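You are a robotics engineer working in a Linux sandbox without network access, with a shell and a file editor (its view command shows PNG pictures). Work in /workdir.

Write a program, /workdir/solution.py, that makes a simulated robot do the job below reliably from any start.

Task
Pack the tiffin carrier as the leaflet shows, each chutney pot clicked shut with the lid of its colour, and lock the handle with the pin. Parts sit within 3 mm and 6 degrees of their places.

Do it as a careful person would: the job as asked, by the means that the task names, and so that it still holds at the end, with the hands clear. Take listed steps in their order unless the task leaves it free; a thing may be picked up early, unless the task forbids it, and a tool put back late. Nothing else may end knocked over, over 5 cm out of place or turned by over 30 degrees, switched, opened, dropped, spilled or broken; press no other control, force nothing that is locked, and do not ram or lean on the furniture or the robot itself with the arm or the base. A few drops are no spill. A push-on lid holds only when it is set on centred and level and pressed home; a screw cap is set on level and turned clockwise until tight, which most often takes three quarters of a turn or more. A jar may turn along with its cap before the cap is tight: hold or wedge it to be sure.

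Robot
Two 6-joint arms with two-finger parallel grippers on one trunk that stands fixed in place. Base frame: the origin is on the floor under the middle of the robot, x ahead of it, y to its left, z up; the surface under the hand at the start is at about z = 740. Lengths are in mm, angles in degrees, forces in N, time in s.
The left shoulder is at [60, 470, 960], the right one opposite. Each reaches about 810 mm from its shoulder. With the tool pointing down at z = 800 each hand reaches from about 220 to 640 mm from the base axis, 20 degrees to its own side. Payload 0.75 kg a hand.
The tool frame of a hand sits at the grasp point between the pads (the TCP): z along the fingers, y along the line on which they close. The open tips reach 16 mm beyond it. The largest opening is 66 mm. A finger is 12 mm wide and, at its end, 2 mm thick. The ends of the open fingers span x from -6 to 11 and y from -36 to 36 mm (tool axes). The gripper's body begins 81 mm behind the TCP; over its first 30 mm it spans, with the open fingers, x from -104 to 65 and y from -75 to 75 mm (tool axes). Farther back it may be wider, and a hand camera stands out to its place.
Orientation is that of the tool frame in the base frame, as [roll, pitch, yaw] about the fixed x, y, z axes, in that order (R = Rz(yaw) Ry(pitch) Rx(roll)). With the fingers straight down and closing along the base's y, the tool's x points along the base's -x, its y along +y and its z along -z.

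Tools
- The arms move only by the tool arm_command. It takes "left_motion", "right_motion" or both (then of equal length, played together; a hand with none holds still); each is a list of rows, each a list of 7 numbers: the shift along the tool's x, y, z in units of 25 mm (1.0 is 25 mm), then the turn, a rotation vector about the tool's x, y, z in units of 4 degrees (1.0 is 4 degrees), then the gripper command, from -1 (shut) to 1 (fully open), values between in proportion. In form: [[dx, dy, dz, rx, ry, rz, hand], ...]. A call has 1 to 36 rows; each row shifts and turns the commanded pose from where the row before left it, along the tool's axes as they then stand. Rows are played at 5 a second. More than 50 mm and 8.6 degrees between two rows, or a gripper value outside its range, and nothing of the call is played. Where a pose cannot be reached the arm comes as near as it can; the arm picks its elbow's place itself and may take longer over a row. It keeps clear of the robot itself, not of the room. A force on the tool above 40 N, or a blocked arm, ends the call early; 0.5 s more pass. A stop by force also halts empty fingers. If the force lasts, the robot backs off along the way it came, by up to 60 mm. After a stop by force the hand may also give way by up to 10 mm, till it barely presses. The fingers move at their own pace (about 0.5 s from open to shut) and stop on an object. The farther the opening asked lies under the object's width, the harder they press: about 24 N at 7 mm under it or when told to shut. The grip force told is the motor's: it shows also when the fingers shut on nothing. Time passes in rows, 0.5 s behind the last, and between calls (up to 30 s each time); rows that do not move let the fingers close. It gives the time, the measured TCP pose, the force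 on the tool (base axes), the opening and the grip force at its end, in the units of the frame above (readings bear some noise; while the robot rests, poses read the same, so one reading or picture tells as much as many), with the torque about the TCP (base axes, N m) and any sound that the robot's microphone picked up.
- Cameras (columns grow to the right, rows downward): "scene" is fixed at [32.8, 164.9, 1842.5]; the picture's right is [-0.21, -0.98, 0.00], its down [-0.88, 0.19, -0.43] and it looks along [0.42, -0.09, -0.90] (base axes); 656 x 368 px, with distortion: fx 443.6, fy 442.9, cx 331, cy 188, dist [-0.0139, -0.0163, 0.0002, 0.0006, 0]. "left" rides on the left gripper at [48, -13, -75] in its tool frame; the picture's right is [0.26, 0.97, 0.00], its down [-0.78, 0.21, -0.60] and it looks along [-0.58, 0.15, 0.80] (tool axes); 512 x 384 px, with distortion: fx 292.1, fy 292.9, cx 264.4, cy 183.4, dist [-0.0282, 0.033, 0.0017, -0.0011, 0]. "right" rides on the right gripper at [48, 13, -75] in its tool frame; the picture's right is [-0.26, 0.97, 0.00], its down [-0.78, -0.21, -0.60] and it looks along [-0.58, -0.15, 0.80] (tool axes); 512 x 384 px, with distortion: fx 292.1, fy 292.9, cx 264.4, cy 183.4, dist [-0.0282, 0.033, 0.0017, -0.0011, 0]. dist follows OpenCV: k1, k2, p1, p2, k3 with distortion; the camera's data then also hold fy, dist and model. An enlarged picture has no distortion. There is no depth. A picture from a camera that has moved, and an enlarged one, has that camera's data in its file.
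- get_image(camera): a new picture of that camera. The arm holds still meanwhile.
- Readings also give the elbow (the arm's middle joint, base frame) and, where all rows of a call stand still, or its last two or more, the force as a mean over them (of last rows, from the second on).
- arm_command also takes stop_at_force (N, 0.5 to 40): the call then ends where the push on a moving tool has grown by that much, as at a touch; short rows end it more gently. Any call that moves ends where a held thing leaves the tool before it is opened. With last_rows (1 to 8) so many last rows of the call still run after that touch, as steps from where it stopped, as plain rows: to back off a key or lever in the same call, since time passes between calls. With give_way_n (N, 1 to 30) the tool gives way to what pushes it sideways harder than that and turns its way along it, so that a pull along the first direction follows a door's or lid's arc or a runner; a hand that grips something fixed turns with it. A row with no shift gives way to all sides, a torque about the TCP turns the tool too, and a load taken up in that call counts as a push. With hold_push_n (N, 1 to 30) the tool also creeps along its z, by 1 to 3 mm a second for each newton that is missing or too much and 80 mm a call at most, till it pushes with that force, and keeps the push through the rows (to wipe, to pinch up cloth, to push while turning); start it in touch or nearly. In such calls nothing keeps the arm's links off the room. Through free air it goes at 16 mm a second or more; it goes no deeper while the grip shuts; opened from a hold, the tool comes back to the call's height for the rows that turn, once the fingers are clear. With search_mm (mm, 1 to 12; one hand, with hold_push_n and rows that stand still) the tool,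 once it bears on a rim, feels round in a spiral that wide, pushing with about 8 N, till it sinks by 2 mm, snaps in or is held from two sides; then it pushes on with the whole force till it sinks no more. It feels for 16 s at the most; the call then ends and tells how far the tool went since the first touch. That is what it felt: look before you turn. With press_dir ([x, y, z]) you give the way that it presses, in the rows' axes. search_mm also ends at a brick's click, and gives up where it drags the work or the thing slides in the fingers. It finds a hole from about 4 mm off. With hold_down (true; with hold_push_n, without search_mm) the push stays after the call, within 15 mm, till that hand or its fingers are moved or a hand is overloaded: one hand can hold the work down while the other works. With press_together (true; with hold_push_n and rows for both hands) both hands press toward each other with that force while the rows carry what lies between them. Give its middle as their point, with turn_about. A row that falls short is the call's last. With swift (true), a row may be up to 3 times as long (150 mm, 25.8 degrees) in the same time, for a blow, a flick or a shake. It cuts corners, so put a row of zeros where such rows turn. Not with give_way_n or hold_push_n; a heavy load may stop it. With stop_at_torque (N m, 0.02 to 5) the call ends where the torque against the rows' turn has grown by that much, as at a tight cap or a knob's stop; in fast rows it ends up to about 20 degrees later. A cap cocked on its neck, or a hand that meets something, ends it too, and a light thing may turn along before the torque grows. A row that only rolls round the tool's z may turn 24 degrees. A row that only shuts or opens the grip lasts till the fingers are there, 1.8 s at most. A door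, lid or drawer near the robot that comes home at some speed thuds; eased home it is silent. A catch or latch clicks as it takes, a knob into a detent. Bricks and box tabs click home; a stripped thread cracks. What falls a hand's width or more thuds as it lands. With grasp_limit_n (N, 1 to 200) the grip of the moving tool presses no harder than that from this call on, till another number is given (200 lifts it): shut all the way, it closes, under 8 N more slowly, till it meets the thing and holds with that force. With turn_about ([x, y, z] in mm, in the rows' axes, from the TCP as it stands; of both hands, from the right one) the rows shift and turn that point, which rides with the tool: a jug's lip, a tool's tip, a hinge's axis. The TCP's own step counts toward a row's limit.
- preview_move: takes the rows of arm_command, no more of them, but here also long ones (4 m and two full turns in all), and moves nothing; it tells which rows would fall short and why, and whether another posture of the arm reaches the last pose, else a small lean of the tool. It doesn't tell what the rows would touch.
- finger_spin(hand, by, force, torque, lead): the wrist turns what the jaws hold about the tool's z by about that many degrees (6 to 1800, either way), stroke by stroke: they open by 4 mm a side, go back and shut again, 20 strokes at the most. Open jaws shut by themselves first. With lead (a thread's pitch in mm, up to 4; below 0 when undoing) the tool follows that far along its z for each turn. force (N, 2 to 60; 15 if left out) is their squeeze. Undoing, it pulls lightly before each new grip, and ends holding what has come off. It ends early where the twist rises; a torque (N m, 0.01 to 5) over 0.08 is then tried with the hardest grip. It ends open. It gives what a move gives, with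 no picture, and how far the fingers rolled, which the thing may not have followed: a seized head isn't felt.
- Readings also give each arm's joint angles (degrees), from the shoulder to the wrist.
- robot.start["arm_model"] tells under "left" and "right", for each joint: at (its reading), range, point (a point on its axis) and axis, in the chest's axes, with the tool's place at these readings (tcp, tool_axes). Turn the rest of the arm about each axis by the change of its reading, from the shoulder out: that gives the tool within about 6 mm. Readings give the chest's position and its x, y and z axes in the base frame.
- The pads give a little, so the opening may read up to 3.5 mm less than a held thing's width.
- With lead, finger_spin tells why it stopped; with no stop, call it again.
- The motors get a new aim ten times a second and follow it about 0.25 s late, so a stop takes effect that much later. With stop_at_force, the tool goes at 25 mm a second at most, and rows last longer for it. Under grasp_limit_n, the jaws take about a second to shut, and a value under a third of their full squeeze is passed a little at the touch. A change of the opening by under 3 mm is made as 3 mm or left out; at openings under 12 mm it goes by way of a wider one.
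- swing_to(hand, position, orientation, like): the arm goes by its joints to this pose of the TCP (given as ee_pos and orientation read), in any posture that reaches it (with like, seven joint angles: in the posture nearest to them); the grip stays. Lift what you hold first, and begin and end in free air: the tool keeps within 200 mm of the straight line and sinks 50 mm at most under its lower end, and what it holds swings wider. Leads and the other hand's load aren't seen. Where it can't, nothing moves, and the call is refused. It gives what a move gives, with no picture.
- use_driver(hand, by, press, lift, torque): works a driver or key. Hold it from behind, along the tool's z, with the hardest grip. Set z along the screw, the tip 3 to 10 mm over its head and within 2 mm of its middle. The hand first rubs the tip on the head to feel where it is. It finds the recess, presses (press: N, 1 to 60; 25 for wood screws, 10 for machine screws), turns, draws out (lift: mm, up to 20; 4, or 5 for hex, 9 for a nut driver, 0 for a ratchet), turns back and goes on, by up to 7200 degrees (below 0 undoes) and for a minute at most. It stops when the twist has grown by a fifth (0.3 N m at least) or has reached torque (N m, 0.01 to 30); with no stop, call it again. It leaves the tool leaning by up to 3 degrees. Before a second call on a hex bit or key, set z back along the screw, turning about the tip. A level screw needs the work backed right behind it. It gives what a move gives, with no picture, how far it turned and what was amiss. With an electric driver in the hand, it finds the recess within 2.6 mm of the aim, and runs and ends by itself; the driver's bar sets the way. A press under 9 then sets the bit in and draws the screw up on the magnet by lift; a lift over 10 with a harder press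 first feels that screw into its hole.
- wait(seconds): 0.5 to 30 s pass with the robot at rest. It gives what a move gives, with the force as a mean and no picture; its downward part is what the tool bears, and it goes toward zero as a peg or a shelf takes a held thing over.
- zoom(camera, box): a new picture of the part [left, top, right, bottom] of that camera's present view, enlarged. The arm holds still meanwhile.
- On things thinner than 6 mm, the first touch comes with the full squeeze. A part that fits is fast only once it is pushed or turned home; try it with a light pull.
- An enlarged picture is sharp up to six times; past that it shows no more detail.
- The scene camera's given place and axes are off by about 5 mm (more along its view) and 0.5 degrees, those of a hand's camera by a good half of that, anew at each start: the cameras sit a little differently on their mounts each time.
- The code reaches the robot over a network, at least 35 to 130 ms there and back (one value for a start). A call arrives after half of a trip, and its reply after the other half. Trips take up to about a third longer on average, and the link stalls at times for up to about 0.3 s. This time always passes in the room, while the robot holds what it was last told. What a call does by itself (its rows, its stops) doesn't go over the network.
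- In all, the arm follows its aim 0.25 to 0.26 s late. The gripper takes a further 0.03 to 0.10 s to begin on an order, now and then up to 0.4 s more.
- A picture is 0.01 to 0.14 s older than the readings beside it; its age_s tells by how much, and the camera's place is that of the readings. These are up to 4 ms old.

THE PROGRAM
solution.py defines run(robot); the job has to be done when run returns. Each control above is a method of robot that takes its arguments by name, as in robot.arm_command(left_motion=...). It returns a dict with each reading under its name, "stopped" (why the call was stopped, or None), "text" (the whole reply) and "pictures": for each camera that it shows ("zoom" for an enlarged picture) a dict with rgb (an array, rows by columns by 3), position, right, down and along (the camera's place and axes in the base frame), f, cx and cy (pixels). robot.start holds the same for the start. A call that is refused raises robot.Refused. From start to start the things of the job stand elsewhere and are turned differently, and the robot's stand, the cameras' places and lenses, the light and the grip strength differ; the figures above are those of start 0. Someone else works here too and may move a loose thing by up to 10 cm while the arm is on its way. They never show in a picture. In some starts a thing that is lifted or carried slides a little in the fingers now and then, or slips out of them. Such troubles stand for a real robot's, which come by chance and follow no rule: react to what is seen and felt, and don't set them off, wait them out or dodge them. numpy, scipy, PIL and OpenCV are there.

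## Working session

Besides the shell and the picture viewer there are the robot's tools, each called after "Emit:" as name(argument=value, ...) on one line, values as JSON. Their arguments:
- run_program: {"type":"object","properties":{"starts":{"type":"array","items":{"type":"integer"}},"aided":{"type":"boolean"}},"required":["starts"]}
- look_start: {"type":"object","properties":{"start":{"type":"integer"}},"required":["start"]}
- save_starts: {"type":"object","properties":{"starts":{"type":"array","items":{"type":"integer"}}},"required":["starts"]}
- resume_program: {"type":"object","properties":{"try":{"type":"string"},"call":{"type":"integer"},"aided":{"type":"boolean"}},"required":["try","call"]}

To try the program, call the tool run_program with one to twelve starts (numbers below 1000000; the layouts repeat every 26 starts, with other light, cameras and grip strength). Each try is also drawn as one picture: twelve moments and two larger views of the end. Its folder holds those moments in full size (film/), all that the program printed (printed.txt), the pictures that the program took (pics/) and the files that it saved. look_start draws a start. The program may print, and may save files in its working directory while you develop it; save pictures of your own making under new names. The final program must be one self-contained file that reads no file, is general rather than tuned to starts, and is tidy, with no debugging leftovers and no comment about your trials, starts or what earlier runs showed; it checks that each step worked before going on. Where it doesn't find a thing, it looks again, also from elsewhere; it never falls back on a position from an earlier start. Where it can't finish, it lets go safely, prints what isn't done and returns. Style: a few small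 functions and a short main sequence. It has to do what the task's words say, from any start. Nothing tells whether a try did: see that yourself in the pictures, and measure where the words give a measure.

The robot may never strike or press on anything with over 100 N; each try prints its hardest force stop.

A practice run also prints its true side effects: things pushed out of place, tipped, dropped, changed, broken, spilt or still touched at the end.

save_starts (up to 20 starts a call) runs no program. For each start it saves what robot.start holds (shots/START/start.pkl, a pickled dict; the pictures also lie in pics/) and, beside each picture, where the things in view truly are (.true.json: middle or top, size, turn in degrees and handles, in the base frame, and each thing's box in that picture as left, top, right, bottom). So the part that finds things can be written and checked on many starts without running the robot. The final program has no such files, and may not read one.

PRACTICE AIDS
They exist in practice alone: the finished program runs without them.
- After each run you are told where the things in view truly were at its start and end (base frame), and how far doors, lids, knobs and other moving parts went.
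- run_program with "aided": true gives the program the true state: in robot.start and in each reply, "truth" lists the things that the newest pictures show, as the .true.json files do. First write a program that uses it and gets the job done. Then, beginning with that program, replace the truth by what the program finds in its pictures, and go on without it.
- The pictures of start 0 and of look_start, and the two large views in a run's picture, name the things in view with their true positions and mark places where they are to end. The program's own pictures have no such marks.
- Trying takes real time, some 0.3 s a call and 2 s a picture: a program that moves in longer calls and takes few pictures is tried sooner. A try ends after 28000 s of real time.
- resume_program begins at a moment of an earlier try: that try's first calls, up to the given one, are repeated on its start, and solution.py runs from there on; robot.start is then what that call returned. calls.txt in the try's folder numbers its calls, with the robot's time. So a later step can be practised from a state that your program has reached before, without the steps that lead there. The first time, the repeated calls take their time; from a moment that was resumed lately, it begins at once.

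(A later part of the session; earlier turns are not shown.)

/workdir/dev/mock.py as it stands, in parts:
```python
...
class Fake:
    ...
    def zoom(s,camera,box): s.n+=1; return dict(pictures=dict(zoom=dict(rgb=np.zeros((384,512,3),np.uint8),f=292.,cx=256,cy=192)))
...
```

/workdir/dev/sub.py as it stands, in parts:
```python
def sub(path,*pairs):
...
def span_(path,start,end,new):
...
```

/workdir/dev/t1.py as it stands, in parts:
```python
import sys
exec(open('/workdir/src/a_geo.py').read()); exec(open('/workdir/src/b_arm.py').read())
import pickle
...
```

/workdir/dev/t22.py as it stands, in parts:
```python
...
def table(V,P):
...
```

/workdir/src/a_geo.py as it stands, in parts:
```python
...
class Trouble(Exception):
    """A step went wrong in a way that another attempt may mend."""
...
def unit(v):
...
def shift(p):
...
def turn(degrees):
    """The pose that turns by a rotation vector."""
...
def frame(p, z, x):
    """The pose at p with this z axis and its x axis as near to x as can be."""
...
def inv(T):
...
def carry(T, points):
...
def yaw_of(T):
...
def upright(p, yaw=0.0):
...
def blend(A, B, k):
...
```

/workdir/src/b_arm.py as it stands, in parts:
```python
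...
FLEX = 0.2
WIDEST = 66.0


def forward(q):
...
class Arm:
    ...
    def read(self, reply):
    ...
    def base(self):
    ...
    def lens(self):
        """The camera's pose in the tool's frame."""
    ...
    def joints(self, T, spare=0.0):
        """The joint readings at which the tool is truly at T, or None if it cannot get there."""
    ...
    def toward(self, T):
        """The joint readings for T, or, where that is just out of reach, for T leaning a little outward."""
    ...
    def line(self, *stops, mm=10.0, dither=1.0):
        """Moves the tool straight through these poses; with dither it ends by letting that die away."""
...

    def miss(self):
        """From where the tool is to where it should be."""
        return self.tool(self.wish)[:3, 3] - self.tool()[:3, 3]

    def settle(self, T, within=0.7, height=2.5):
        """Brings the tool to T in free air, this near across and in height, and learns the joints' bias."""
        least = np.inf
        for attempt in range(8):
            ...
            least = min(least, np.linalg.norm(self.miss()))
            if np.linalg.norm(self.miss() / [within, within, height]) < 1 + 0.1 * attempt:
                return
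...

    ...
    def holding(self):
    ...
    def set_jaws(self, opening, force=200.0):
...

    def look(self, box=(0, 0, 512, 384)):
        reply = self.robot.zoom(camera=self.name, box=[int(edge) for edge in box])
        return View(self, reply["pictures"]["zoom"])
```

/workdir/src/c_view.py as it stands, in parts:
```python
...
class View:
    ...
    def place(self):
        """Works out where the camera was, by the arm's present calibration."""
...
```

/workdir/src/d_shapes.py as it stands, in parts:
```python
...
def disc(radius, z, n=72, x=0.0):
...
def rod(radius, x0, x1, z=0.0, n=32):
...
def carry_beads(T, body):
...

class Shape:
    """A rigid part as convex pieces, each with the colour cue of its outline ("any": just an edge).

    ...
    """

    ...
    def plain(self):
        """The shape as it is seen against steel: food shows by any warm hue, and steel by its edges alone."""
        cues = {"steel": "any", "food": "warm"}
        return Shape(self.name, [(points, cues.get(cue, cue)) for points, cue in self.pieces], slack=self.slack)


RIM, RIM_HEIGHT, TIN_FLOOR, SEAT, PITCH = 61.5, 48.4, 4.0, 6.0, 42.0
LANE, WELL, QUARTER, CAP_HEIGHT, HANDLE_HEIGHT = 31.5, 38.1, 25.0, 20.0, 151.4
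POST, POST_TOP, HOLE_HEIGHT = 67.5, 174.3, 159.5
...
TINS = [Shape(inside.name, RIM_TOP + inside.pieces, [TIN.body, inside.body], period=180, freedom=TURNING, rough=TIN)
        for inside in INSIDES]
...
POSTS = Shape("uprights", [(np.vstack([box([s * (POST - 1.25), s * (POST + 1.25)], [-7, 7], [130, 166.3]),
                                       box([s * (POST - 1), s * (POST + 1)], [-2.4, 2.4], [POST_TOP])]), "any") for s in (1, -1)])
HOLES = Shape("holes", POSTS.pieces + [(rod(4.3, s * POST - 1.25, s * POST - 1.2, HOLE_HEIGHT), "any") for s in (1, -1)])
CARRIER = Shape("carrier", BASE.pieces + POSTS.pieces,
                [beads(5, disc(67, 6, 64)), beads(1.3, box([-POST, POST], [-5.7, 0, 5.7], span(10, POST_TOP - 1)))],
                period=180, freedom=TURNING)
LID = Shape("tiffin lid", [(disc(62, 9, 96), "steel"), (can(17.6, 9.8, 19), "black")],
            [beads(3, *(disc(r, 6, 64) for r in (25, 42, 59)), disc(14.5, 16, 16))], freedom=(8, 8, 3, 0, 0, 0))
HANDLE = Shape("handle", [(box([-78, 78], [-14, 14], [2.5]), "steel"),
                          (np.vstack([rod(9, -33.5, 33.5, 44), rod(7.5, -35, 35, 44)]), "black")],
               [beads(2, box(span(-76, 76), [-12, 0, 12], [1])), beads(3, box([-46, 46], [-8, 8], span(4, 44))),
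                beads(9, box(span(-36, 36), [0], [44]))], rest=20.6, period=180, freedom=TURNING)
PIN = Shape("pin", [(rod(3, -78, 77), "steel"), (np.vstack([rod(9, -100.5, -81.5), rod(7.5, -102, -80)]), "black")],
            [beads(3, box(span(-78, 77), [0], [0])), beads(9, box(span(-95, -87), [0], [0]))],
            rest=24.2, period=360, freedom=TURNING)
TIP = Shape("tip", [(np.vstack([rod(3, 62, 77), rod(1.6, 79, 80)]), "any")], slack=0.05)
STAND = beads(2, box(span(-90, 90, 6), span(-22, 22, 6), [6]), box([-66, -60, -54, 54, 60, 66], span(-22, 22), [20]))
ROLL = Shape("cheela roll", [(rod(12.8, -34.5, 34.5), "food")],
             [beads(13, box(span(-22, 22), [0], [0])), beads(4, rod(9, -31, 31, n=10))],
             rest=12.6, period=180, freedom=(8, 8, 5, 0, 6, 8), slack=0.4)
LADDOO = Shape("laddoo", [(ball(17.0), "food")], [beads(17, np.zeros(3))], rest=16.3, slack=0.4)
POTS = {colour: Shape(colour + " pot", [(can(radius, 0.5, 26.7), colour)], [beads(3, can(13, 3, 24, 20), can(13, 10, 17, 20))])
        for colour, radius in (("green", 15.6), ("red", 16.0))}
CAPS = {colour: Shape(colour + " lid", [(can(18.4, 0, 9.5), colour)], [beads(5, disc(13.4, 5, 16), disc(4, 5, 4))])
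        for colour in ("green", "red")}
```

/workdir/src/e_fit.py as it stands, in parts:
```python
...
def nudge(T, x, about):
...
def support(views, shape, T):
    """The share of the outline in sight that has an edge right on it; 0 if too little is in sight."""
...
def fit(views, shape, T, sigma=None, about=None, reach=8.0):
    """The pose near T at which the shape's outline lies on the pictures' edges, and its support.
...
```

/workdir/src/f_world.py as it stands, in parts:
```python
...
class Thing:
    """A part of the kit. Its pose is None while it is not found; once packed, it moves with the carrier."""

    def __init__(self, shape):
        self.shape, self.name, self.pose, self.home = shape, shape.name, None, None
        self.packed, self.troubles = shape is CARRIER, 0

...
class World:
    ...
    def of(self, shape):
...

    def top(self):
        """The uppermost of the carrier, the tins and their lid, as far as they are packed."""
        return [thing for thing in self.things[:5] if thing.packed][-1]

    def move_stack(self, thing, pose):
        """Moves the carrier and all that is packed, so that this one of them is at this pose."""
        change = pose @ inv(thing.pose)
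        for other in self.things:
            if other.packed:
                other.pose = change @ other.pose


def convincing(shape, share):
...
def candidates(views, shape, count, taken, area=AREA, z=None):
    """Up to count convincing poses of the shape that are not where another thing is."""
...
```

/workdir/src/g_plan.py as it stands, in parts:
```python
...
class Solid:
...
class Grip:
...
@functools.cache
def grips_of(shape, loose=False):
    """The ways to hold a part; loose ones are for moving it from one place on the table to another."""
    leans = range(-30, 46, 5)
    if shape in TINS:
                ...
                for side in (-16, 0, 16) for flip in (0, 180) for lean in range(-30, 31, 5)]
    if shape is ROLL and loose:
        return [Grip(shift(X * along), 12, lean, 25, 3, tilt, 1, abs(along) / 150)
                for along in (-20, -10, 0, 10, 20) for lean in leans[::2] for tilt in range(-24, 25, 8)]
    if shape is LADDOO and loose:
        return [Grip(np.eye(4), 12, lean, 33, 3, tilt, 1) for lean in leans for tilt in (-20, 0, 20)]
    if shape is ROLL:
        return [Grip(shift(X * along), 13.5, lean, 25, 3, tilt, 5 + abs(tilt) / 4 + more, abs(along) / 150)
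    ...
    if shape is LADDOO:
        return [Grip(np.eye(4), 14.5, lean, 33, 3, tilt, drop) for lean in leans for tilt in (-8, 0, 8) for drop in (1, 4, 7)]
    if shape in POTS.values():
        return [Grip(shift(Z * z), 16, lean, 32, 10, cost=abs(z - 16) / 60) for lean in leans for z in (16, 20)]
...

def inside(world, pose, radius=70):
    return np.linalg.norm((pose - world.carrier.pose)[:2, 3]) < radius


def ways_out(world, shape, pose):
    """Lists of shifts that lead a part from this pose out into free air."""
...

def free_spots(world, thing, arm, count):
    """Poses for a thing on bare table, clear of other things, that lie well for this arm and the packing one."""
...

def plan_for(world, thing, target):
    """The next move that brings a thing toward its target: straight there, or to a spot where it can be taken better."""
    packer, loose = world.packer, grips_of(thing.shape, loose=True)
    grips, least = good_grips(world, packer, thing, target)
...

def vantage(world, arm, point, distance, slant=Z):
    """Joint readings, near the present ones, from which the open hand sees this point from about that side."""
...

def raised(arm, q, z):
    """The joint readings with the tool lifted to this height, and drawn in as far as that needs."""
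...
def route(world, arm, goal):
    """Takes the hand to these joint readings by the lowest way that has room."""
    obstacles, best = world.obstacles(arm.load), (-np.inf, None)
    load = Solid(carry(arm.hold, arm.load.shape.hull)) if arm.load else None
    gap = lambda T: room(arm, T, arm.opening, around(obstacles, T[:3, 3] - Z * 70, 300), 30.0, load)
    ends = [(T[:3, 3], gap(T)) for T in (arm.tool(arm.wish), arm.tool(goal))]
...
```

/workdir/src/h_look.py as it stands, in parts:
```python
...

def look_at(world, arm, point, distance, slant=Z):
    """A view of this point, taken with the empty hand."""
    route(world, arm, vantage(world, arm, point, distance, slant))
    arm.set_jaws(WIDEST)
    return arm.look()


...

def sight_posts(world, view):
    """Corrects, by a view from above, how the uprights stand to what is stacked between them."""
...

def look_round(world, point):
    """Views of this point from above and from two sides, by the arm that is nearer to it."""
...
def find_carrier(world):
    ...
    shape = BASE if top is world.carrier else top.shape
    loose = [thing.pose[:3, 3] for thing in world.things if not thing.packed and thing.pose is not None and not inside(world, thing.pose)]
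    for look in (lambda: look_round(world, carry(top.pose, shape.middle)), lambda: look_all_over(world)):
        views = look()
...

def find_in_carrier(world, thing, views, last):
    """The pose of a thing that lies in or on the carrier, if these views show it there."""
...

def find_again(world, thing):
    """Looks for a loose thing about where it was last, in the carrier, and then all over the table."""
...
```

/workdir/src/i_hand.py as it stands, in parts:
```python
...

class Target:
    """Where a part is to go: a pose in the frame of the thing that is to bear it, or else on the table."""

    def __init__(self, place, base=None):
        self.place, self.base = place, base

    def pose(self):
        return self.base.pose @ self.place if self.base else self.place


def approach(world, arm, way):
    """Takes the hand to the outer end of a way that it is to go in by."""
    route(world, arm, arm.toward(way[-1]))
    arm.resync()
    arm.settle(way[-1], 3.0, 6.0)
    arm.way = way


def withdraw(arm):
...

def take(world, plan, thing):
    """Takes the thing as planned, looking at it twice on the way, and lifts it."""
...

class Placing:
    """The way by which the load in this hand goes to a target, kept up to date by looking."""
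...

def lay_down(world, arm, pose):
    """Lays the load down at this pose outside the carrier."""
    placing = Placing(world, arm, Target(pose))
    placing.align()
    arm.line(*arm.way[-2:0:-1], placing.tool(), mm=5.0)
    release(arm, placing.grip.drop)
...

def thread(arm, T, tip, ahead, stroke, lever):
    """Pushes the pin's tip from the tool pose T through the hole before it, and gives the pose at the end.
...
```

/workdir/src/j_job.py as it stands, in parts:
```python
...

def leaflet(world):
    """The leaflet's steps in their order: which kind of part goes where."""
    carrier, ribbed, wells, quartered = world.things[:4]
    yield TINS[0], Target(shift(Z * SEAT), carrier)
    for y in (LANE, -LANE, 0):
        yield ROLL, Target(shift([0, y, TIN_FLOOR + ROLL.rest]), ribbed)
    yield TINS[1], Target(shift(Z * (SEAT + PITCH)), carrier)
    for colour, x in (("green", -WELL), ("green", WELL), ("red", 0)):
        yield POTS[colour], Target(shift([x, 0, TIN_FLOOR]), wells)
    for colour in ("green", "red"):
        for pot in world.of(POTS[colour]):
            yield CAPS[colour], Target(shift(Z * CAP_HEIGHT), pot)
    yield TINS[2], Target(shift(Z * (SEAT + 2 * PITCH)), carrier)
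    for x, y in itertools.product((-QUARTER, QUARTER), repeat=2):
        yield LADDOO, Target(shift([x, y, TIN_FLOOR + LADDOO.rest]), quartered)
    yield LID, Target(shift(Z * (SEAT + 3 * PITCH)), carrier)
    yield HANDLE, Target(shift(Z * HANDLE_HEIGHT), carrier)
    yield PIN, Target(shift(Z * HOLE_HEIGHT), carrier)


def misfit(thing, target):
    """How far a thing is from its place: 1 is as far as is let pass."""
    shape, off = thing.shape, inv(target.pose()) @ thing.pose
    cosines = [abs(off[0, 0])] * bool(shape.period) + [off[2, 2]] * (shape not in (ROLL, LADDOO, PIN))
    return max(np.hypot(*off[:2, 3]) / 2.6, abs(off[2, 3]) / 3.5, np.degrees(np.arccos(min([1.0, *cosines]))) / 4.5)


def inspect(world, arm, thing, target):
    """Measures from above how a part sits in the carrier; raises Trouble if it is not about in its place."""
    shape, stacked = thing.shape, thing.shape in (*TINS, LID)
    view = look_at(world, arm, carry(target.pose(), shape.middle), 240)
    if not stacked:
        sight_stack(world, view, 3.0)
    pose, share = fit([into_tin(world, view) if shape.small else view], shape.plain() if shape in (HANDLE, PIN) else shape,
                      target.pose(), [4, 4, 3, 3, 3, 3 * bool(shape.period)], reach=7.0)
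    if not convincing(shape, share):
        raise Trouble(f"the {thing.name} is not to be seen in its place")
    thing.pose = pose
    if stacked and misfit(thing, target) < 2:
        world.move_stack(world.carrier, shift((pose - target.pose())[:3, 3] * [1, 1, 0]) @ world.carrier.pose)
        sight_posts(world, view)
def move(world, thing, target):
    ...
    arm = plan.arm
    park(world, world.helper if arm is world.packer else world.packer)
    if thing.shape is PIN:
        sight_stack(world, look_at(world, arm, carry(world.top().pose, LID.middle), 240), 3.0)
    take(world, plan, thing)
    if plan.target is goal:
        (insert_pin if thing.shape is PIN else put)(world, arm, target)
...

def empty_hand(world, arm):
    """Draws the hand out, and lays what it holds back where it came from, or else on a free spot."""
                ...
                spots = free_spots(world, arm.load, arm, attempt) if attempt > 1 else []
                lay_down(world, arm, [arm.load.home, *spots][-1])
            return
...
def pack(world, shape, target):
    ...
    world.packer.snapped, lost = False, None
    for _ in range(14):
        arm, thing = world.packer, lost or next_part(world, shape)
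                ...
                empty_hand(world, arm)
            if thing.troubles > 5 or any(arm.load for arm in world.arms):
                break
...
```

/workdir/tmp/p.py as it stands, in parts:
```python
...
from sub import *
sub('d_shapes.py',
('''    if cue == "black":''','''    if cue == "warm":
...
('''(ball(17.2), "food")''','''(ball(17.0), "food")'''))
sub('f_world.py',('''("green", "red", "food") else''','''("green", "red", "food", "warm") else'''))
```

```bash
cd /workdir; mkdir -p bak/v7; cp src/*.py bak/v7/; cat dev/sub.py; cat > tmp/ed.py <<'E'
import sys; sys.path.insert(0,'dev')
from sub import *
sub('b_arm.py',
('''    def miss(self):
        """From where the tool is to where it should be."""
        return self.tool(self.wish)[:3, 3] - self.tool()[:3, 3]

    def settle(self, T, within=0.7, height=2.5):
        """Brings the tool to T in free air, this near across and in height, and learns the joints' bias."""
''','''    def miss(self, point=0 * Z):
        """From where this point of the tool is to where it should be."""
        return carry(self.tool(self.wish), point) - carry(self.tool(), point)

    def settle(self, T, within=0.7, height=2.5, point=0 * Z):
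        """Brings the tool to T in free air, its point this near across and in height, and learns the joints' bias."""
'''),
('np.linalg.norm(self.miss() / [within, within, height])','np.linalg.norm(self.miss(point) / [within, within, height])'),
('''    def look(self, box=(0, 0, 512, 384)):
        reply = self.robot.zoom(camera=self.name, box=[int(edge) for edge in box])
''','''    def look(self, point=None, radius=0.0):
        """The camera's view; given a point, an enlarged view of what lies within this radius of it."""
        centre = half = PICTURE / 2
        if point is not None:
            *across, depth = carry(inv(self.tool() @ self.lens()), point)
            half = half * np.clip(FOCAL * radius / depth / half[1], 0.25, 1)
            centre = np.clip(centre + FOCAL * np.array(across) / depth, half, PICTURE - half)
        reply = self.robot.zoom(camera=self.name, box=[int(round(edge)) for edge in (*(centre - half), *(centre + half))])
'''),
('WIDEST = 66.0\n','WIDEST = 66.0\nPICTURE, FOCAL = np.array([512, 384]), 292.0\n'))
sub('d_shapes.py',
('''        cues = {"steel": "any", "food": "warm"}
        return Shape(self.name, [(points, cues.get(cue, cue)) for points, cue in self.pieces], slack=self.slack)
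''','''        pieces = [(points, PLAIN.get(cue, cue)) for points, cue in self.pieces]
        plain = Shape(self.name, pieces, (), self.rest, self.period, self.freedom, self.slack)
        return plain if self.pieces[0][1] in PLAIN else self
'''),
('class Shape:','PLAIN = {"steel": "any", "food": "warm"}\n\n\nclass Shape:'),
('rod(1.6, 79, 80)]), "any")], slack=0.05)','rod(1.6, 79, 80)]), "steel")], slack=0.05)'))
sub('f_world.py',
('self.packed, self.troubles = shape is CARRIER, 0','self.packed, self.troubles, self.corrections = shape is CARRIER, 0, 0'),
('''    def top(self):
        """The uppermost of the carrier, the tins and their lid, as far as they are packed."""
        return [thing for thing in self.things[:5] if thing.packed][-1]

    def move_stack(self, thing, pose):
        """Moves the carrier and all that is packed, so that this one of them is at this pose."""
        change = pose @ inv(thing.pose)
        for other in self.things:
            if other.packed:
                other.pose = change @ other.pose
''','''    def stack(self):
        """The carrier and all that lies in it."""
        held = [arm.load for arm in self.arms]
        return [thing for thing in self.things if thing.pose is not None and thing not in held and inside(self, thing.pose)]

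    def top(self):
        """The uppermost of the carrier, the tins in it and their lid."""
        return [thing for thing in self.stack() if thing in self.things[:5]][-1]

    def move_stack(self, thing, pose):
        """Moves the carrier and all that lies in it, so that this one of them is at this pose."""
        change = pose @ inv(thing.pose)
        for other in self.stack():
            other.pose = change @ other.pose


def inside(world, pose, radius=70):
    return np.linalg.norm((pose - world.carrier.pose)[:2, 3]) < radius
'''),
('''"""A part of the kit. Its pose is None while it is not found; once packed, it moves with the carrier."""''','''"""A part of the kit. Its pose is None while it is not found."""'''))
sub('g_plan.py',
('''def inside(world, pose, radius=70):
    return np.linalg.norm((pose - world.carrier.pose)[:2, 3]) < radius


''',''),
('''def grips_of(shape, loose=False):
    """The ways to hold a part; loose ones are for moving it from one place on the table to another."""
''','''def grips_of(shape, use="pack"):
    """The ways to hold a part: to pack it, to shift it on the table, or to slide it where it lies."""
'''),
('if shape is ROLL and loose:','if shape is ROLL and use == "shift":'),
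('''    if shape is LADDOO and loose:
        return [Grip(np.eye(4), 12, lean, 33, 3, tilt, 1) for lean in leans for tilt in (-20, 0, 20)]
''','''    if shape is ROLL and use == "slide":
        return [Grip(shift(X * along), pad, lean, 25, 3, tilt, cost=abs(along) / 100 + (pad - 17) / 15)
                for along in (-12, 0, 12) for pad in (17, 19, 21) for lean in range(-24, 41, 8) for tilt in range(-42, 43, 6)]
    if shape is LADDOO and use != "pack":
        return [Grip(np.eye(4), 12 if use == "shift" else 17, lean, 33, 4.5, tilt) for lean in leans for tilt in range(-20, 21, 10)]
'''),
('''        return [Grip(np.eye(4), 14.5, lean, 33, 3, tilt, drop) for lean in leans for tilt in (-8, 0, 8) for drop in (1, 4, 7)]
''','''        return [Grip(np.eye(4), 13, lean, 33, 4.5, tilt, drop) for lean in leans for tilt in (-8, 0, 8) for drop in (1, 3, 5, 8)]
'''),
('grips_of(thing.shape, loose=True)','grips_of(thing.shape, "shift")'),
)
span_('g_plan.py','def free_spots(','def plan_for(','''def free_points(world, thing, arm):
    """Points of bare table with room for a thing, those first that lie best for this arm and the packing one."""
    gaps = cKDTree(world.obstacles(thing)[:, :2]).query(world.ground[:, :2])[0]
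    far = np.max([np.linalg.norm((world.ground - one.shoulder)[:, :2], axis=1) for one in (arm, world.packer)], axis=0)
    merit = np.minimum(gaps, max(55, thing.shape.size + 15)) - 0.25 * np.maximum(far, 480) - 1e3 * (gaps < 28)
    while True:
        yield (point := world.ground[merit.argmax()])
        merit[np.linalg.norm(world.ground - point, axis=1) < 25] = -np.inf


def free_spots(world, thing, arm, count):
    """Poses for a thing, clear of other things, at so many free points."""
    others, spots = world.obstacles(thing), []
    tree = cKDTree(others[:, :2])
    for point in itertools.islice(free_points(world, thing, arm), count):
        for yaw in range(0, max(thing.shape.period, 1), 15):
            pose = upright(point + Z * thing.shape.rest, yaw)
            body = carry_beads(pose, thing.shape.body)
            if (tree.query(body[:, :2])[0] - body[:, 3]).min() > 10:
                spots.append(pose)
    return spots


''')
span_('g_plan.py','def vantage(','def raised(','''def burden(arm):
    """What the hand holds, as a solid in the tool's frame."""
    return Solid(carry(arm.hold, arm.load.shape.hull)) if arm.load else None


def vantage(world, arm, point, distance, slant=Z, ray=None):
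    """Joint readings, near the present ones, from which the camera sees this point from about that side.

    The point then lies on this ray from the camera, in the tool's axes; by default just past the fingertips.
    """
    ray, now, options = arm.lens()[:3, :3] @ unit([0, -0.22, 1]) if ray is None else ray, arm.tool(arm.wish), []
    for yaw, *lean in itertools.product(range(-180, 180, 30), range(-60, 61, 15), range(-60, 61, 15)):
        R = turn([*lean, 0]) @ turn(Z * (yaw + yaw_of(now))) @ turn(X * 180)
        T = shift(point - carry(R, arm.lens()[:3, 3] + distance * ray)) @ R
        q = arm.joints(T, 3.0)
        if q is not None:
            options.append((100 * np.linalg.norm(carry(R, ray) + unit(slant)) + 0.1 * np.linalg.norm(q - arm.wish), q))
    obstacles, load = world.obstacles(arm.load), burden(arm)
    for _, q in sorted(options, key=lambda pair: pair[0])[:60]:
        if room(arm, arm.tool(q), WIDEST, obstacles, 24.0, load) > 22:
            return q
    if distance > 400:
        raise Trouble(f"the {arm.name} hand finds no place to look from")
    return vantage(world, arm, point, distance + 30, slant, ray)


''')
sub('g_plan.py',('''    obstacles, best = world.obstacles(arm.load), (-np.inf, None)
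    load = Solid(carry(arm.hold, arm.load.shape.hull)) if arm.load else None
''','''    obstacles, load, best = world.obstacles(arm.load), burden(arm), (-np.inf, None)
'''))
sub('h_look.py',
('''def look_at(world, arm, point, distance, slant=Z):
    """A view of this point, taken with the empty hand."""
    route(world, arm, vantage(world, arm, point, distance, slant))
    arm.set_jaws(WIDEST)
    return arm.look()
''','''def look_at(world, arm, point, distance, slant=Z, radius=np.inf):
    """A view of this point and of what lies within this radius of it, taken with the empty hand."""
    route(world, arm, vantage(world, arm, point, distance, slant))
    arm.set_jaws(WIDEST)
    return arm.look(point, radius)
'''),
('''    loose = [thing.pose[:3, 3] for thing in world.things if not thing.packed and thing.pose is not None and not inside(world, thing.pose)]
''','''    loose = [thing.pose[:3, 3] for thing in world.things if thing.pose is not None and not inside(world, thing.pose)]
'''))
span_('h_look.py','def sight_posts(','def look_round(','''def sight_posts(world, view, shape, sigma):
    """Corrects where the carrier stands by its uprights, seeking along the axis that has the greatest sigma."""
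    axis = np.eye(3)[np.argmax(sigma[:3])]
    fits = {mm: fit([view], shape, world.carrier.pose @ shift(mm * axis), sigma, reach=2.2) for mm in (0, -2, 2, -4, 4)}
    pose, share = fits[max(fits, key=lambda mm: fits[mm][1] - 0.01 * abs(mm))]
    if share > 0.5:
        world.move_stack(world.carrier, pose)


def sight_load(arm, view, fresh=False):
    """Corrects how the load sits in the fingers by this view; raises Trouble if it is gone or far askew.

    Unless the grip is fresh, what was measured before stands till a view clearly shows something else.
    """
    tool, thing, shape = arm.tool(view.q), arm.load, arm.load.shape
    if not arm.holding():
        raise Trouble(f"the {thing.name} is not in the hand")
    looks = [shape] if fresh and not shape.small else [shape.plain()]
    if shape in (ROLL, LADDOO):
        squashed = shape.squashed(inv(arm.hold) @ np.diag([1, np.clip(arm.opening / arm.plan.grip.width, 0.7, 1), 1, 1]) @ arm.hold)
        looks = [squashed, squashed.plain()]
    pads, kept = tool @ shift([2, 0, 14]), tool @ arm.hold
    fitted = lambda slid: [fit([view], look, nudge(kept, slid, pads), [2, 1, 2, 3, 6, 2], pads, reach=6.0) for look in looks]
    options = fitted(np.zeros(6)) + [(kept, support([view], look, kept) + (0 if fresh else 0.1)) for look in looks]
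    if not convincing(shape, max(share for _, share in options) - 0.2):
        for x, z, pitch in itertools.product((-6, 0, 6), (-12, -6, 0, 6), (-20, -10, 0, 10, 20)):
            options += [(T, share - 0.15) for T, share in fitted(np.array([x, 0, z, 0, pitch, 0])) if convincing(shape, share - 0.15)]
    T, share = max(options, key=lambda pair: pair[1])
    if not convincing(shape, share + 0.12):
        raise Trouble(f"the {thing.name} sits badly in the hand")
    thing.pose, arm.hold = T, inv(tool) @ T


def sight_tip(world, arm):
    """Measures closely where the far end of the held pin is, with bare table behind it."""
    point, ray = next(free_points(world, arm.load, arm)), unit(carry(arm.hold, TIP.middle) - arm.lens()[:3, 3])
    route(world, arm, vantage(world, arm, point, 330, Z + unit((arm.shoulder - point) * [1, 1, 0]), ray))
    sight_load(arm, arm.look(), fresh=True)
    pads, kept = arm.tool() @ shift([2, 0, 14]), arm.tool() @ arm.hold
    view = arm.look(carry(kept, TIP.middle), 45)
    T, share = max((fit([view], TIP, nudge(kept, pitch * np.eye(6)[4], pads), [0, 0, 0, 0, 0.5, 0.5], pads, reach=2.5)
                    for pitch in np.arange(-6, 6.1, 0.75)), key=lambda pair: pair[1])
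    if convincing(TIP, share):
        arm.hold = inv(arm.tool()) @ T


''')
span_('h_look.py','def find_in_carrier(','def find_again(','''def against_steel(shape):
    """The shape as it is seen when it lies in the carrier."""
    return shape if shape is LID else shape.plain()


def find_in_carrier(world, thing, views, last):
    """The pose of a thing that lies in or on the carrier, if these views show it there."""
    shape, top = against_steel(thing.shape), world.top()
    views = [into_tin(world, view) for view in views] if shape.small else views
    settled = lambda T: fit(views, shape, T, [3, 3, 4, 6, 6, 6], reach=5.0)
    others = [carry(one.pose, one.shape.middle) for one in world.things[7:] if one.packed and one.pose[2, 3] > top.pose[2, 3]]
    options = [settled(last)] if last is not None and inside(world, last) else []
    floor = TIN_FLOOR + shape.rest if shape.small else SEAT if top is world.carrier else PITCH
    for height in () if thing.shape in (HANDLE, PIN) else (floor, floor + 12, floor + 24):
        area = top.pose[:2, 3] - 50, top.pose[:2, 3] + 50
        options += [settled(T) for T in candidates(views, shape, 1, others * shape.small, area, top.pose[2, 3] + height)]
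    fresh = [(T, share) for T, share in options if convincing(shape, share - 0.1) and T[2, 3] > top.pose[2, 3] + 1
             and all(np.linalg.norm(carry(T, shape.middle) - other) > 10 for other in others)]
    return max(fresh, key=lambda pair: pair[1])[0] if fresh else None


''')
span_('i_hand.py','class Target:','def approach(','''class Target:
    """Where a part is to go: a pose in the frame of the thing that is to bear it, or else on the table.

    A part that has play on its bearer is also kept true to the carrier, and aimed halfway between the two.
    """

    def __init__(self, place, base=None, carrier=None):
        self.place, self.base, self.carrier = place, base, carrier

    def poses(self):
        frames = [upright([*thing.pose[:2, 3], self.base.pose[2, 3]], yaw_of(thing.pose)) for thing in (self.base, self.carrier) if thing]
        return [T @ self.place for T in frames or [np.eye(4)]]

    def pose(self):
        return blend(self.poses()[0], self.poses()[-1], 0.5)


''')
span_('i_hand.py','def take(','class Placing:','''def grasp(world, plan, thing):
    """Closes the hand on the thing as planned, looking at it twice on the way."""
    arm, grip, thing.pose = plan.arm, plan.grip, plan.source
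    along = lambda offsets: [shift(offset) @ thing.pose @ grip.pose for offset in offsets]
    offsets, packed = way_in(world, thing.pose, grip, plan.way), inside(world, thing.pose)
    look = lambda: sight_stack(world, arm.look(), 2.0) if packed else sight(arm.look(), thing)
    arm.jaws = WIDEST
    approach(world, arm, along(offsets))
    look()
    arm.jaws = max(grip.width + (4 if packed else 9), 11)
    arm.line(*along(offsets)[-2:0:-1])
    arm.settle(along(offsets)[1], 1.2, 4.0)
    look()
    arm.way = along(offsets)
    arm.line(arm.way[0], mm=5.0)
    for _ in range(3):
        if 1.5 < abs(arm.miss()[2]) < 7:
            arm.line(shift(Z * arm.miss()[2] / 2) @ arm.way[0])
            arm.wish = arm.toward(arm.way[0])
    if np.linalg.norm(arm.miss()) > 7:
        raise Trouble(f"something is in the way at the {thing.name}")
    arm.set_jaws(0, grip.force)
    thing.home = thing.home if packed and thing.home is not None else thing.pose
    arm.load, arm.plan, arm.hold, arm.way = thing, plan, inv(arm.tool()) @ thing.pose, along(plan.way)


def take(world, plan, thing):
    """Lifts the thing as planned and measures how it sits in the fingers."""
    fresh = thing.shape.small or not inside(world, thing.pose)
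    grasp(world, plan, thing)
    withdraw(plan.arm)
    sight_load(plan.arm, plan.arm.look(), fresh)


def slide(world, plan, thing, target):
    """Takes a part that lies a little beside its place, and slides it there without lifting it out."""
    arm = plan.arm
    grasp(world, plan, thing)
    arm.hold[1, 3] = inv(plan.grip.pose)[1, 3]
    try:
        if arm.holding():
            arm.settle(shift((target.pose() - arm.tool() @ arm.hold)[:3, 3] * [1, 1, 0] + Z) @ arm.tool(), 0.5, 3.0)
    finally:
        release(arm)


''')
sub('i_hand.py',
('''def lay_down(world, arm, pose):
    """Lays the load down at this pose outside the carrier."""
    placing = Placing(world, arm, Target(pose))
    placing.align()
''','''def lay_down(world, arm, pose, look=True):
    """Lays the load down at this pose outside the carrier."""
    placing = Placing(world, arm, Target(pose))
    if look:
        placing.align()
'''))
s=open('src/i_hand.py').read(); s=s[:s.index('def thread(')]+'''def push_pin(arm, T, stroke):
    """Pushes the pin on from the tool pose T, slowly, by this stroke; tells whether it went freely."""
    arm.settle(T, 0.7, 0.7, carry(arm.hold, TIP.middle))
    arm.line(shift(stroke) @ T, mm=1.5)
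    return arm.miss() @ unit(stroke) < 3.5


def enter_first_hole(world, arm, target):
    """Brings the pin's tip through the near upright. A tip that bears swings aside, so it is then measured anew."""
    for _ in range(6):
        sight_tip(world, arm)
        placing = Placing(world, arm, target)
        placing.align()
        sight_posts(world, past_load(arm.look(carry(world.carrier.pose, [-POST, 0, HOLE_HEIGHT]), 50)), HOLES, [0.7, 1.2, 1, 0, 0, 0.5])
        ahead = target.pose()[:3, 0]
        if push_pin(arm, placing.tool(-161 * ahead), 18 * ahead):
            arm.line(placing.tool(-131 * ahead), mm=3.0)
            if arm.miss() @ ahead < 4:
                return placing
        withdraw(arm)
    raise Trouble("the pin does not find the near hole")


def insert_pin(world, arm, target):
    """Pushes the pin through both uprights; where it bears at the far one, it is swung about the near hole."""
    placing = enter_first_hole(world, arm, target)
    ahead, hole = target.pose()[:3, 0], carry(world.carrier.pose, [-POST, 0, HOLE_HEIGHT])
    arm.line(placing.tool(-22 * ahead), mm=5.0)
    for up, aside, _ in np.vstack([0 * Z, disc(2.5, 0, 6)[[0, 3, 1, 4, 2, 5]], disc(5, 0, 10)]):
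        swing = np.degrees(np.cross(ahead, up * Z + aside * np.cross(Z, ahead)) / (2 * POST))
        T = shift(hole) @ turn(swing) @ shift(-hole) @ placing.tool(-22 * ahead)
        if push_pin(arm, T, 16 * ahead):
            arm.line(shift(23 * ahead) @ T, mm=3.0)
            arm.way = [arm.tool() @ shift(-Z * back) for back in (0, 20, 50)]
            return release(arm)
    raise Trouble("the pin does not find the far hole")
'''; open('src/i_hand.py','w').write(s)
span_('j_job.py','def leaflet(','def empty_hand(','''def leaflet(world):
    """The leaflet's steps in their order: which kind of part goes where."""
    carrier, ribbed, wells, quartered = world.things[:4]
    yield TINS[0], Target(shift(Z * SEAT), carrier)
    for y in (LANE, -LANE, 0):
        yield ROLL, Target(shift([0, y, TIN_FLOOR + ROLL.rest]), ribbed, carrier)
    yield TINS[1], Target(shift(Z * PITCH), ribbed, carrier)
    for colour, x in (("green", -WELL), ("green", WELL), ("red", 0)):
        yield POTS[colour], Target(shift([x, 0, TIN_FLOOR]), wells)
    for colour in ("green", "red"):
        for pot in world.of(POTS[colour]):
            yield CAPS[colour], Target(shift(Z * CAP_HEIGHT), pot)
    yield TINS[2], Target(shift(Z * PITCH), wells, carrier)
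    for x, y in itertools.product((-QUARTER, QUARTER), repeat=2):
        yield LADDOO, Target(shift([x, y, TIN_FLOOR + LADDOO.rest]), quartered, carrier)
    yield LID, Target(shift(Z * PITCH), quartered, carrier)
    yield HANDLE, Target(shift(Z * HANDLE_HEIGHT), carrier)
    yield PIN, Target(shift([1, 0, HOLE_HEIGHT]), carrier)


def misfit(thing, target, across=None, turned=4.5):
    """How far a thing is from its place: 1 is as far as is let pass."""
    shape, worst = thing.shape, 0.0
    across = across or (1.9 if shape in TINS else 2.4)
    for off in (inv(pose) @ thing.pose for pose in target.poses()):
        tilt, yaw = np.degrees(np.arccos(np.clip([off[2, 2], abs(off[0, 0])], -1, 1)))
        worst = max(worst, np.hypot(*off[:2, 3]) / across, abs(off[2, 3]) / 3.5,
                    tilt / 4.5 * (shape not in (ROLL, LADDOO, PIN)), yaw / turned * bool(shape.period))
    return worst


def seated(world, thing, target):
    """Whether a part is in its place, a pot's lid with a click; each correction widens what is let pass."""
    return misfit(thing, target) < 1 + 0.12 * thing.corrections and (world.packer.snapped or thing.shape not in CAPS.values())


def inspect(world, arm, thing, target):
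    """Measures how a part sits in the carrier; raises Trouble if it is not about in its place."""
    shape, carrier = thing.shape, world.carrier
    view = look_at(world, arm, carry(target.pose(), shape.middle), 240)
    if thing is not world.top():
        sight_stack(world, view, 3.0)
    pose, share = fit([into_tin(world, view) if shape.small else view], against_steel(shape),
                      target.pose(), [4, 4, 3, 3, 3, 3 * bool(shape.period)], reach=7.0)
    if not convincing(shape, share):
        raise Trouble(f"the {thing.name} is not to be seen in its place")
    thing.pose = pose
    if thing is world.top() and misfit(thing, target, 9) < 1.5:
        world.move_stack(carrier, shift((pose - target.pose())[:3, 3] * [1, 1, 0]) @ carrier.pose)
        sight_posts(world, view, POSTS, [0.3, 1.5, 0, 0, 0, 0.7])
        thing.pose, side = pose, carrier.pose[:3, 1] * np.sign(carrier.pose[:3, 1] @ (arm.shoulder - carrier.pose[:3, 3]))
        view = look_at(world, arm, carrier.pose[:3, 3] + Z * 110, 330, Z + 0.8 * side, 120)
        sight_stack(world, view, 2.0)
        pose = thing.pose
        sight_posts(world, view, POSTS, [1.5, 0.2, 0.2, 0, 0, 0.2])
        thing.pose = pose


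def slide_plan(world, thing, target):
    """A plan to slide a part into its place, if it lies flat and only a little beside that."""
    if thing.shape in (*POTS.values(), *CAPS.values()) or misfit(thing, target, 9, 10) > 1:
        return None
    source = shift((thing.pose - target.pose())[:3, 3] * [1, 1, 0]) @ target.pose()
    plans = (Plan(world, arm, thing, source, target.pose(), grips_of(thing.shape, "slide")) for arm in world.arms)
    return next((plan for plan in plans if plan.grip), None)


def move(world, thing, target):
    """Makes the next move of a thing: into its place, or to a spot where it can be taken better. Gives the arm."""
    thing.corrections += inside(world, thing.pose)
    slight, goal = slide_plan(world, thing, target), target.pose()
    plan = slight or plan_for(world, thing, goal)
    arm = plan.arm
    park(world, world.helper if arm is world.packer else world.packer)
    if thing.shape is PIN:
        sight_stack(world, look_at(world, arm, carry(world.top().pose, LID.middle), 240), 3.0)
    if slight:
        slide(world, plan, thing, target)
        return arm
    take(world, plan, thing)
    if plan.target is goal:
        (insert_pin if thing.shape is PIN else put)(world, arm, target)
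        thing.pose = target.pose()
    else:
        lay_down(world, arm, plan.target)
        arm.set_jaws(WIDEST)
        sight(arm.look(), thing)
    return arm


def finish(world, arm, thing, target):
    """Checks a part that lies in the carrier, and clicks it shut if it is a pot's lid."""
    inspect(world, arm, thing, target)
    if thing.shape in CAPS.values() and not arm.snapped and misfit(thing, target) < 2:
        click_shut(world, arm, thing)
        inspect(world, arm, thing, target)
    if seated(world, thing, target):
        thing.pose, thing.packed = upright([*thing.pose[:2, 3], target.pose()[2, 3]], yaw_of(thing.pose)), True


''')
sub('j_job.py',
('lay_down(world, arm, [arm.load.home, *spots][-1])','lay_down(world, arm, [arm.load.home, *spots][-1], look=attempt % 2 == 0)'),
('for _ in range(14):','for _ in range(20):'),
('''                park(world, world.helper if arm is world.packer else world.packer)
                return finish(world, arm, thing, target)
''','''                park(world, world.helper if arm is world.packer else world.packer)
                finish(world, arm, thing, target)
            if thing.packed:
                return
'''),
('thing.troubles > 5','thing.troubles > 7'))
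E
python3 tmp/ed.py && cat dev/mk.sh && grep -n "^def \|^class " src/i_hand.py | tr '\n' ' '
```

```text
def sub(path,*pairs):
    p='/workdir/src/'+path; s=open(p).read()
    for a,b in pairs:
        assert s.count(a)==1,(s.count(a),a); s=s.replace(a,b)
    open(p,'w').write(s)
def span_(path,start,end,new):
    p='/workdir/src/'+path; s=open(p).read(); a=s.index(start); b=s.index(end,a+1) if end else len(s)
    open(p,'w').write(s[:a]+new+s[b:])
#!/bin/bash
cd /workdir; cat src/[a-y]_*.py dev/harness.py "$@" > solution.py; python3 -m py_compile solution.py
5:class Target: 22:def approach(world, arm, way): 30:def withdraw(arm): 40:def grasp(world, plan, thing): 66:def take(world, plan, thing): 74:def slide(world, plan, thing, target): 86:class Placing: 115:def lower(arm, T, brink, play, along): 133:def release(arm, fall=0.0): 141:def lay_down(world, arm, pose, look=True): 150:def put(world, arm, target): 172:def click_shut(world, arm, cap): 197:def push_pin(arm, T, stroke): 204:def enter_first_hole(world, arm, target): 220:def insert_pin(world, arm, target): 
```

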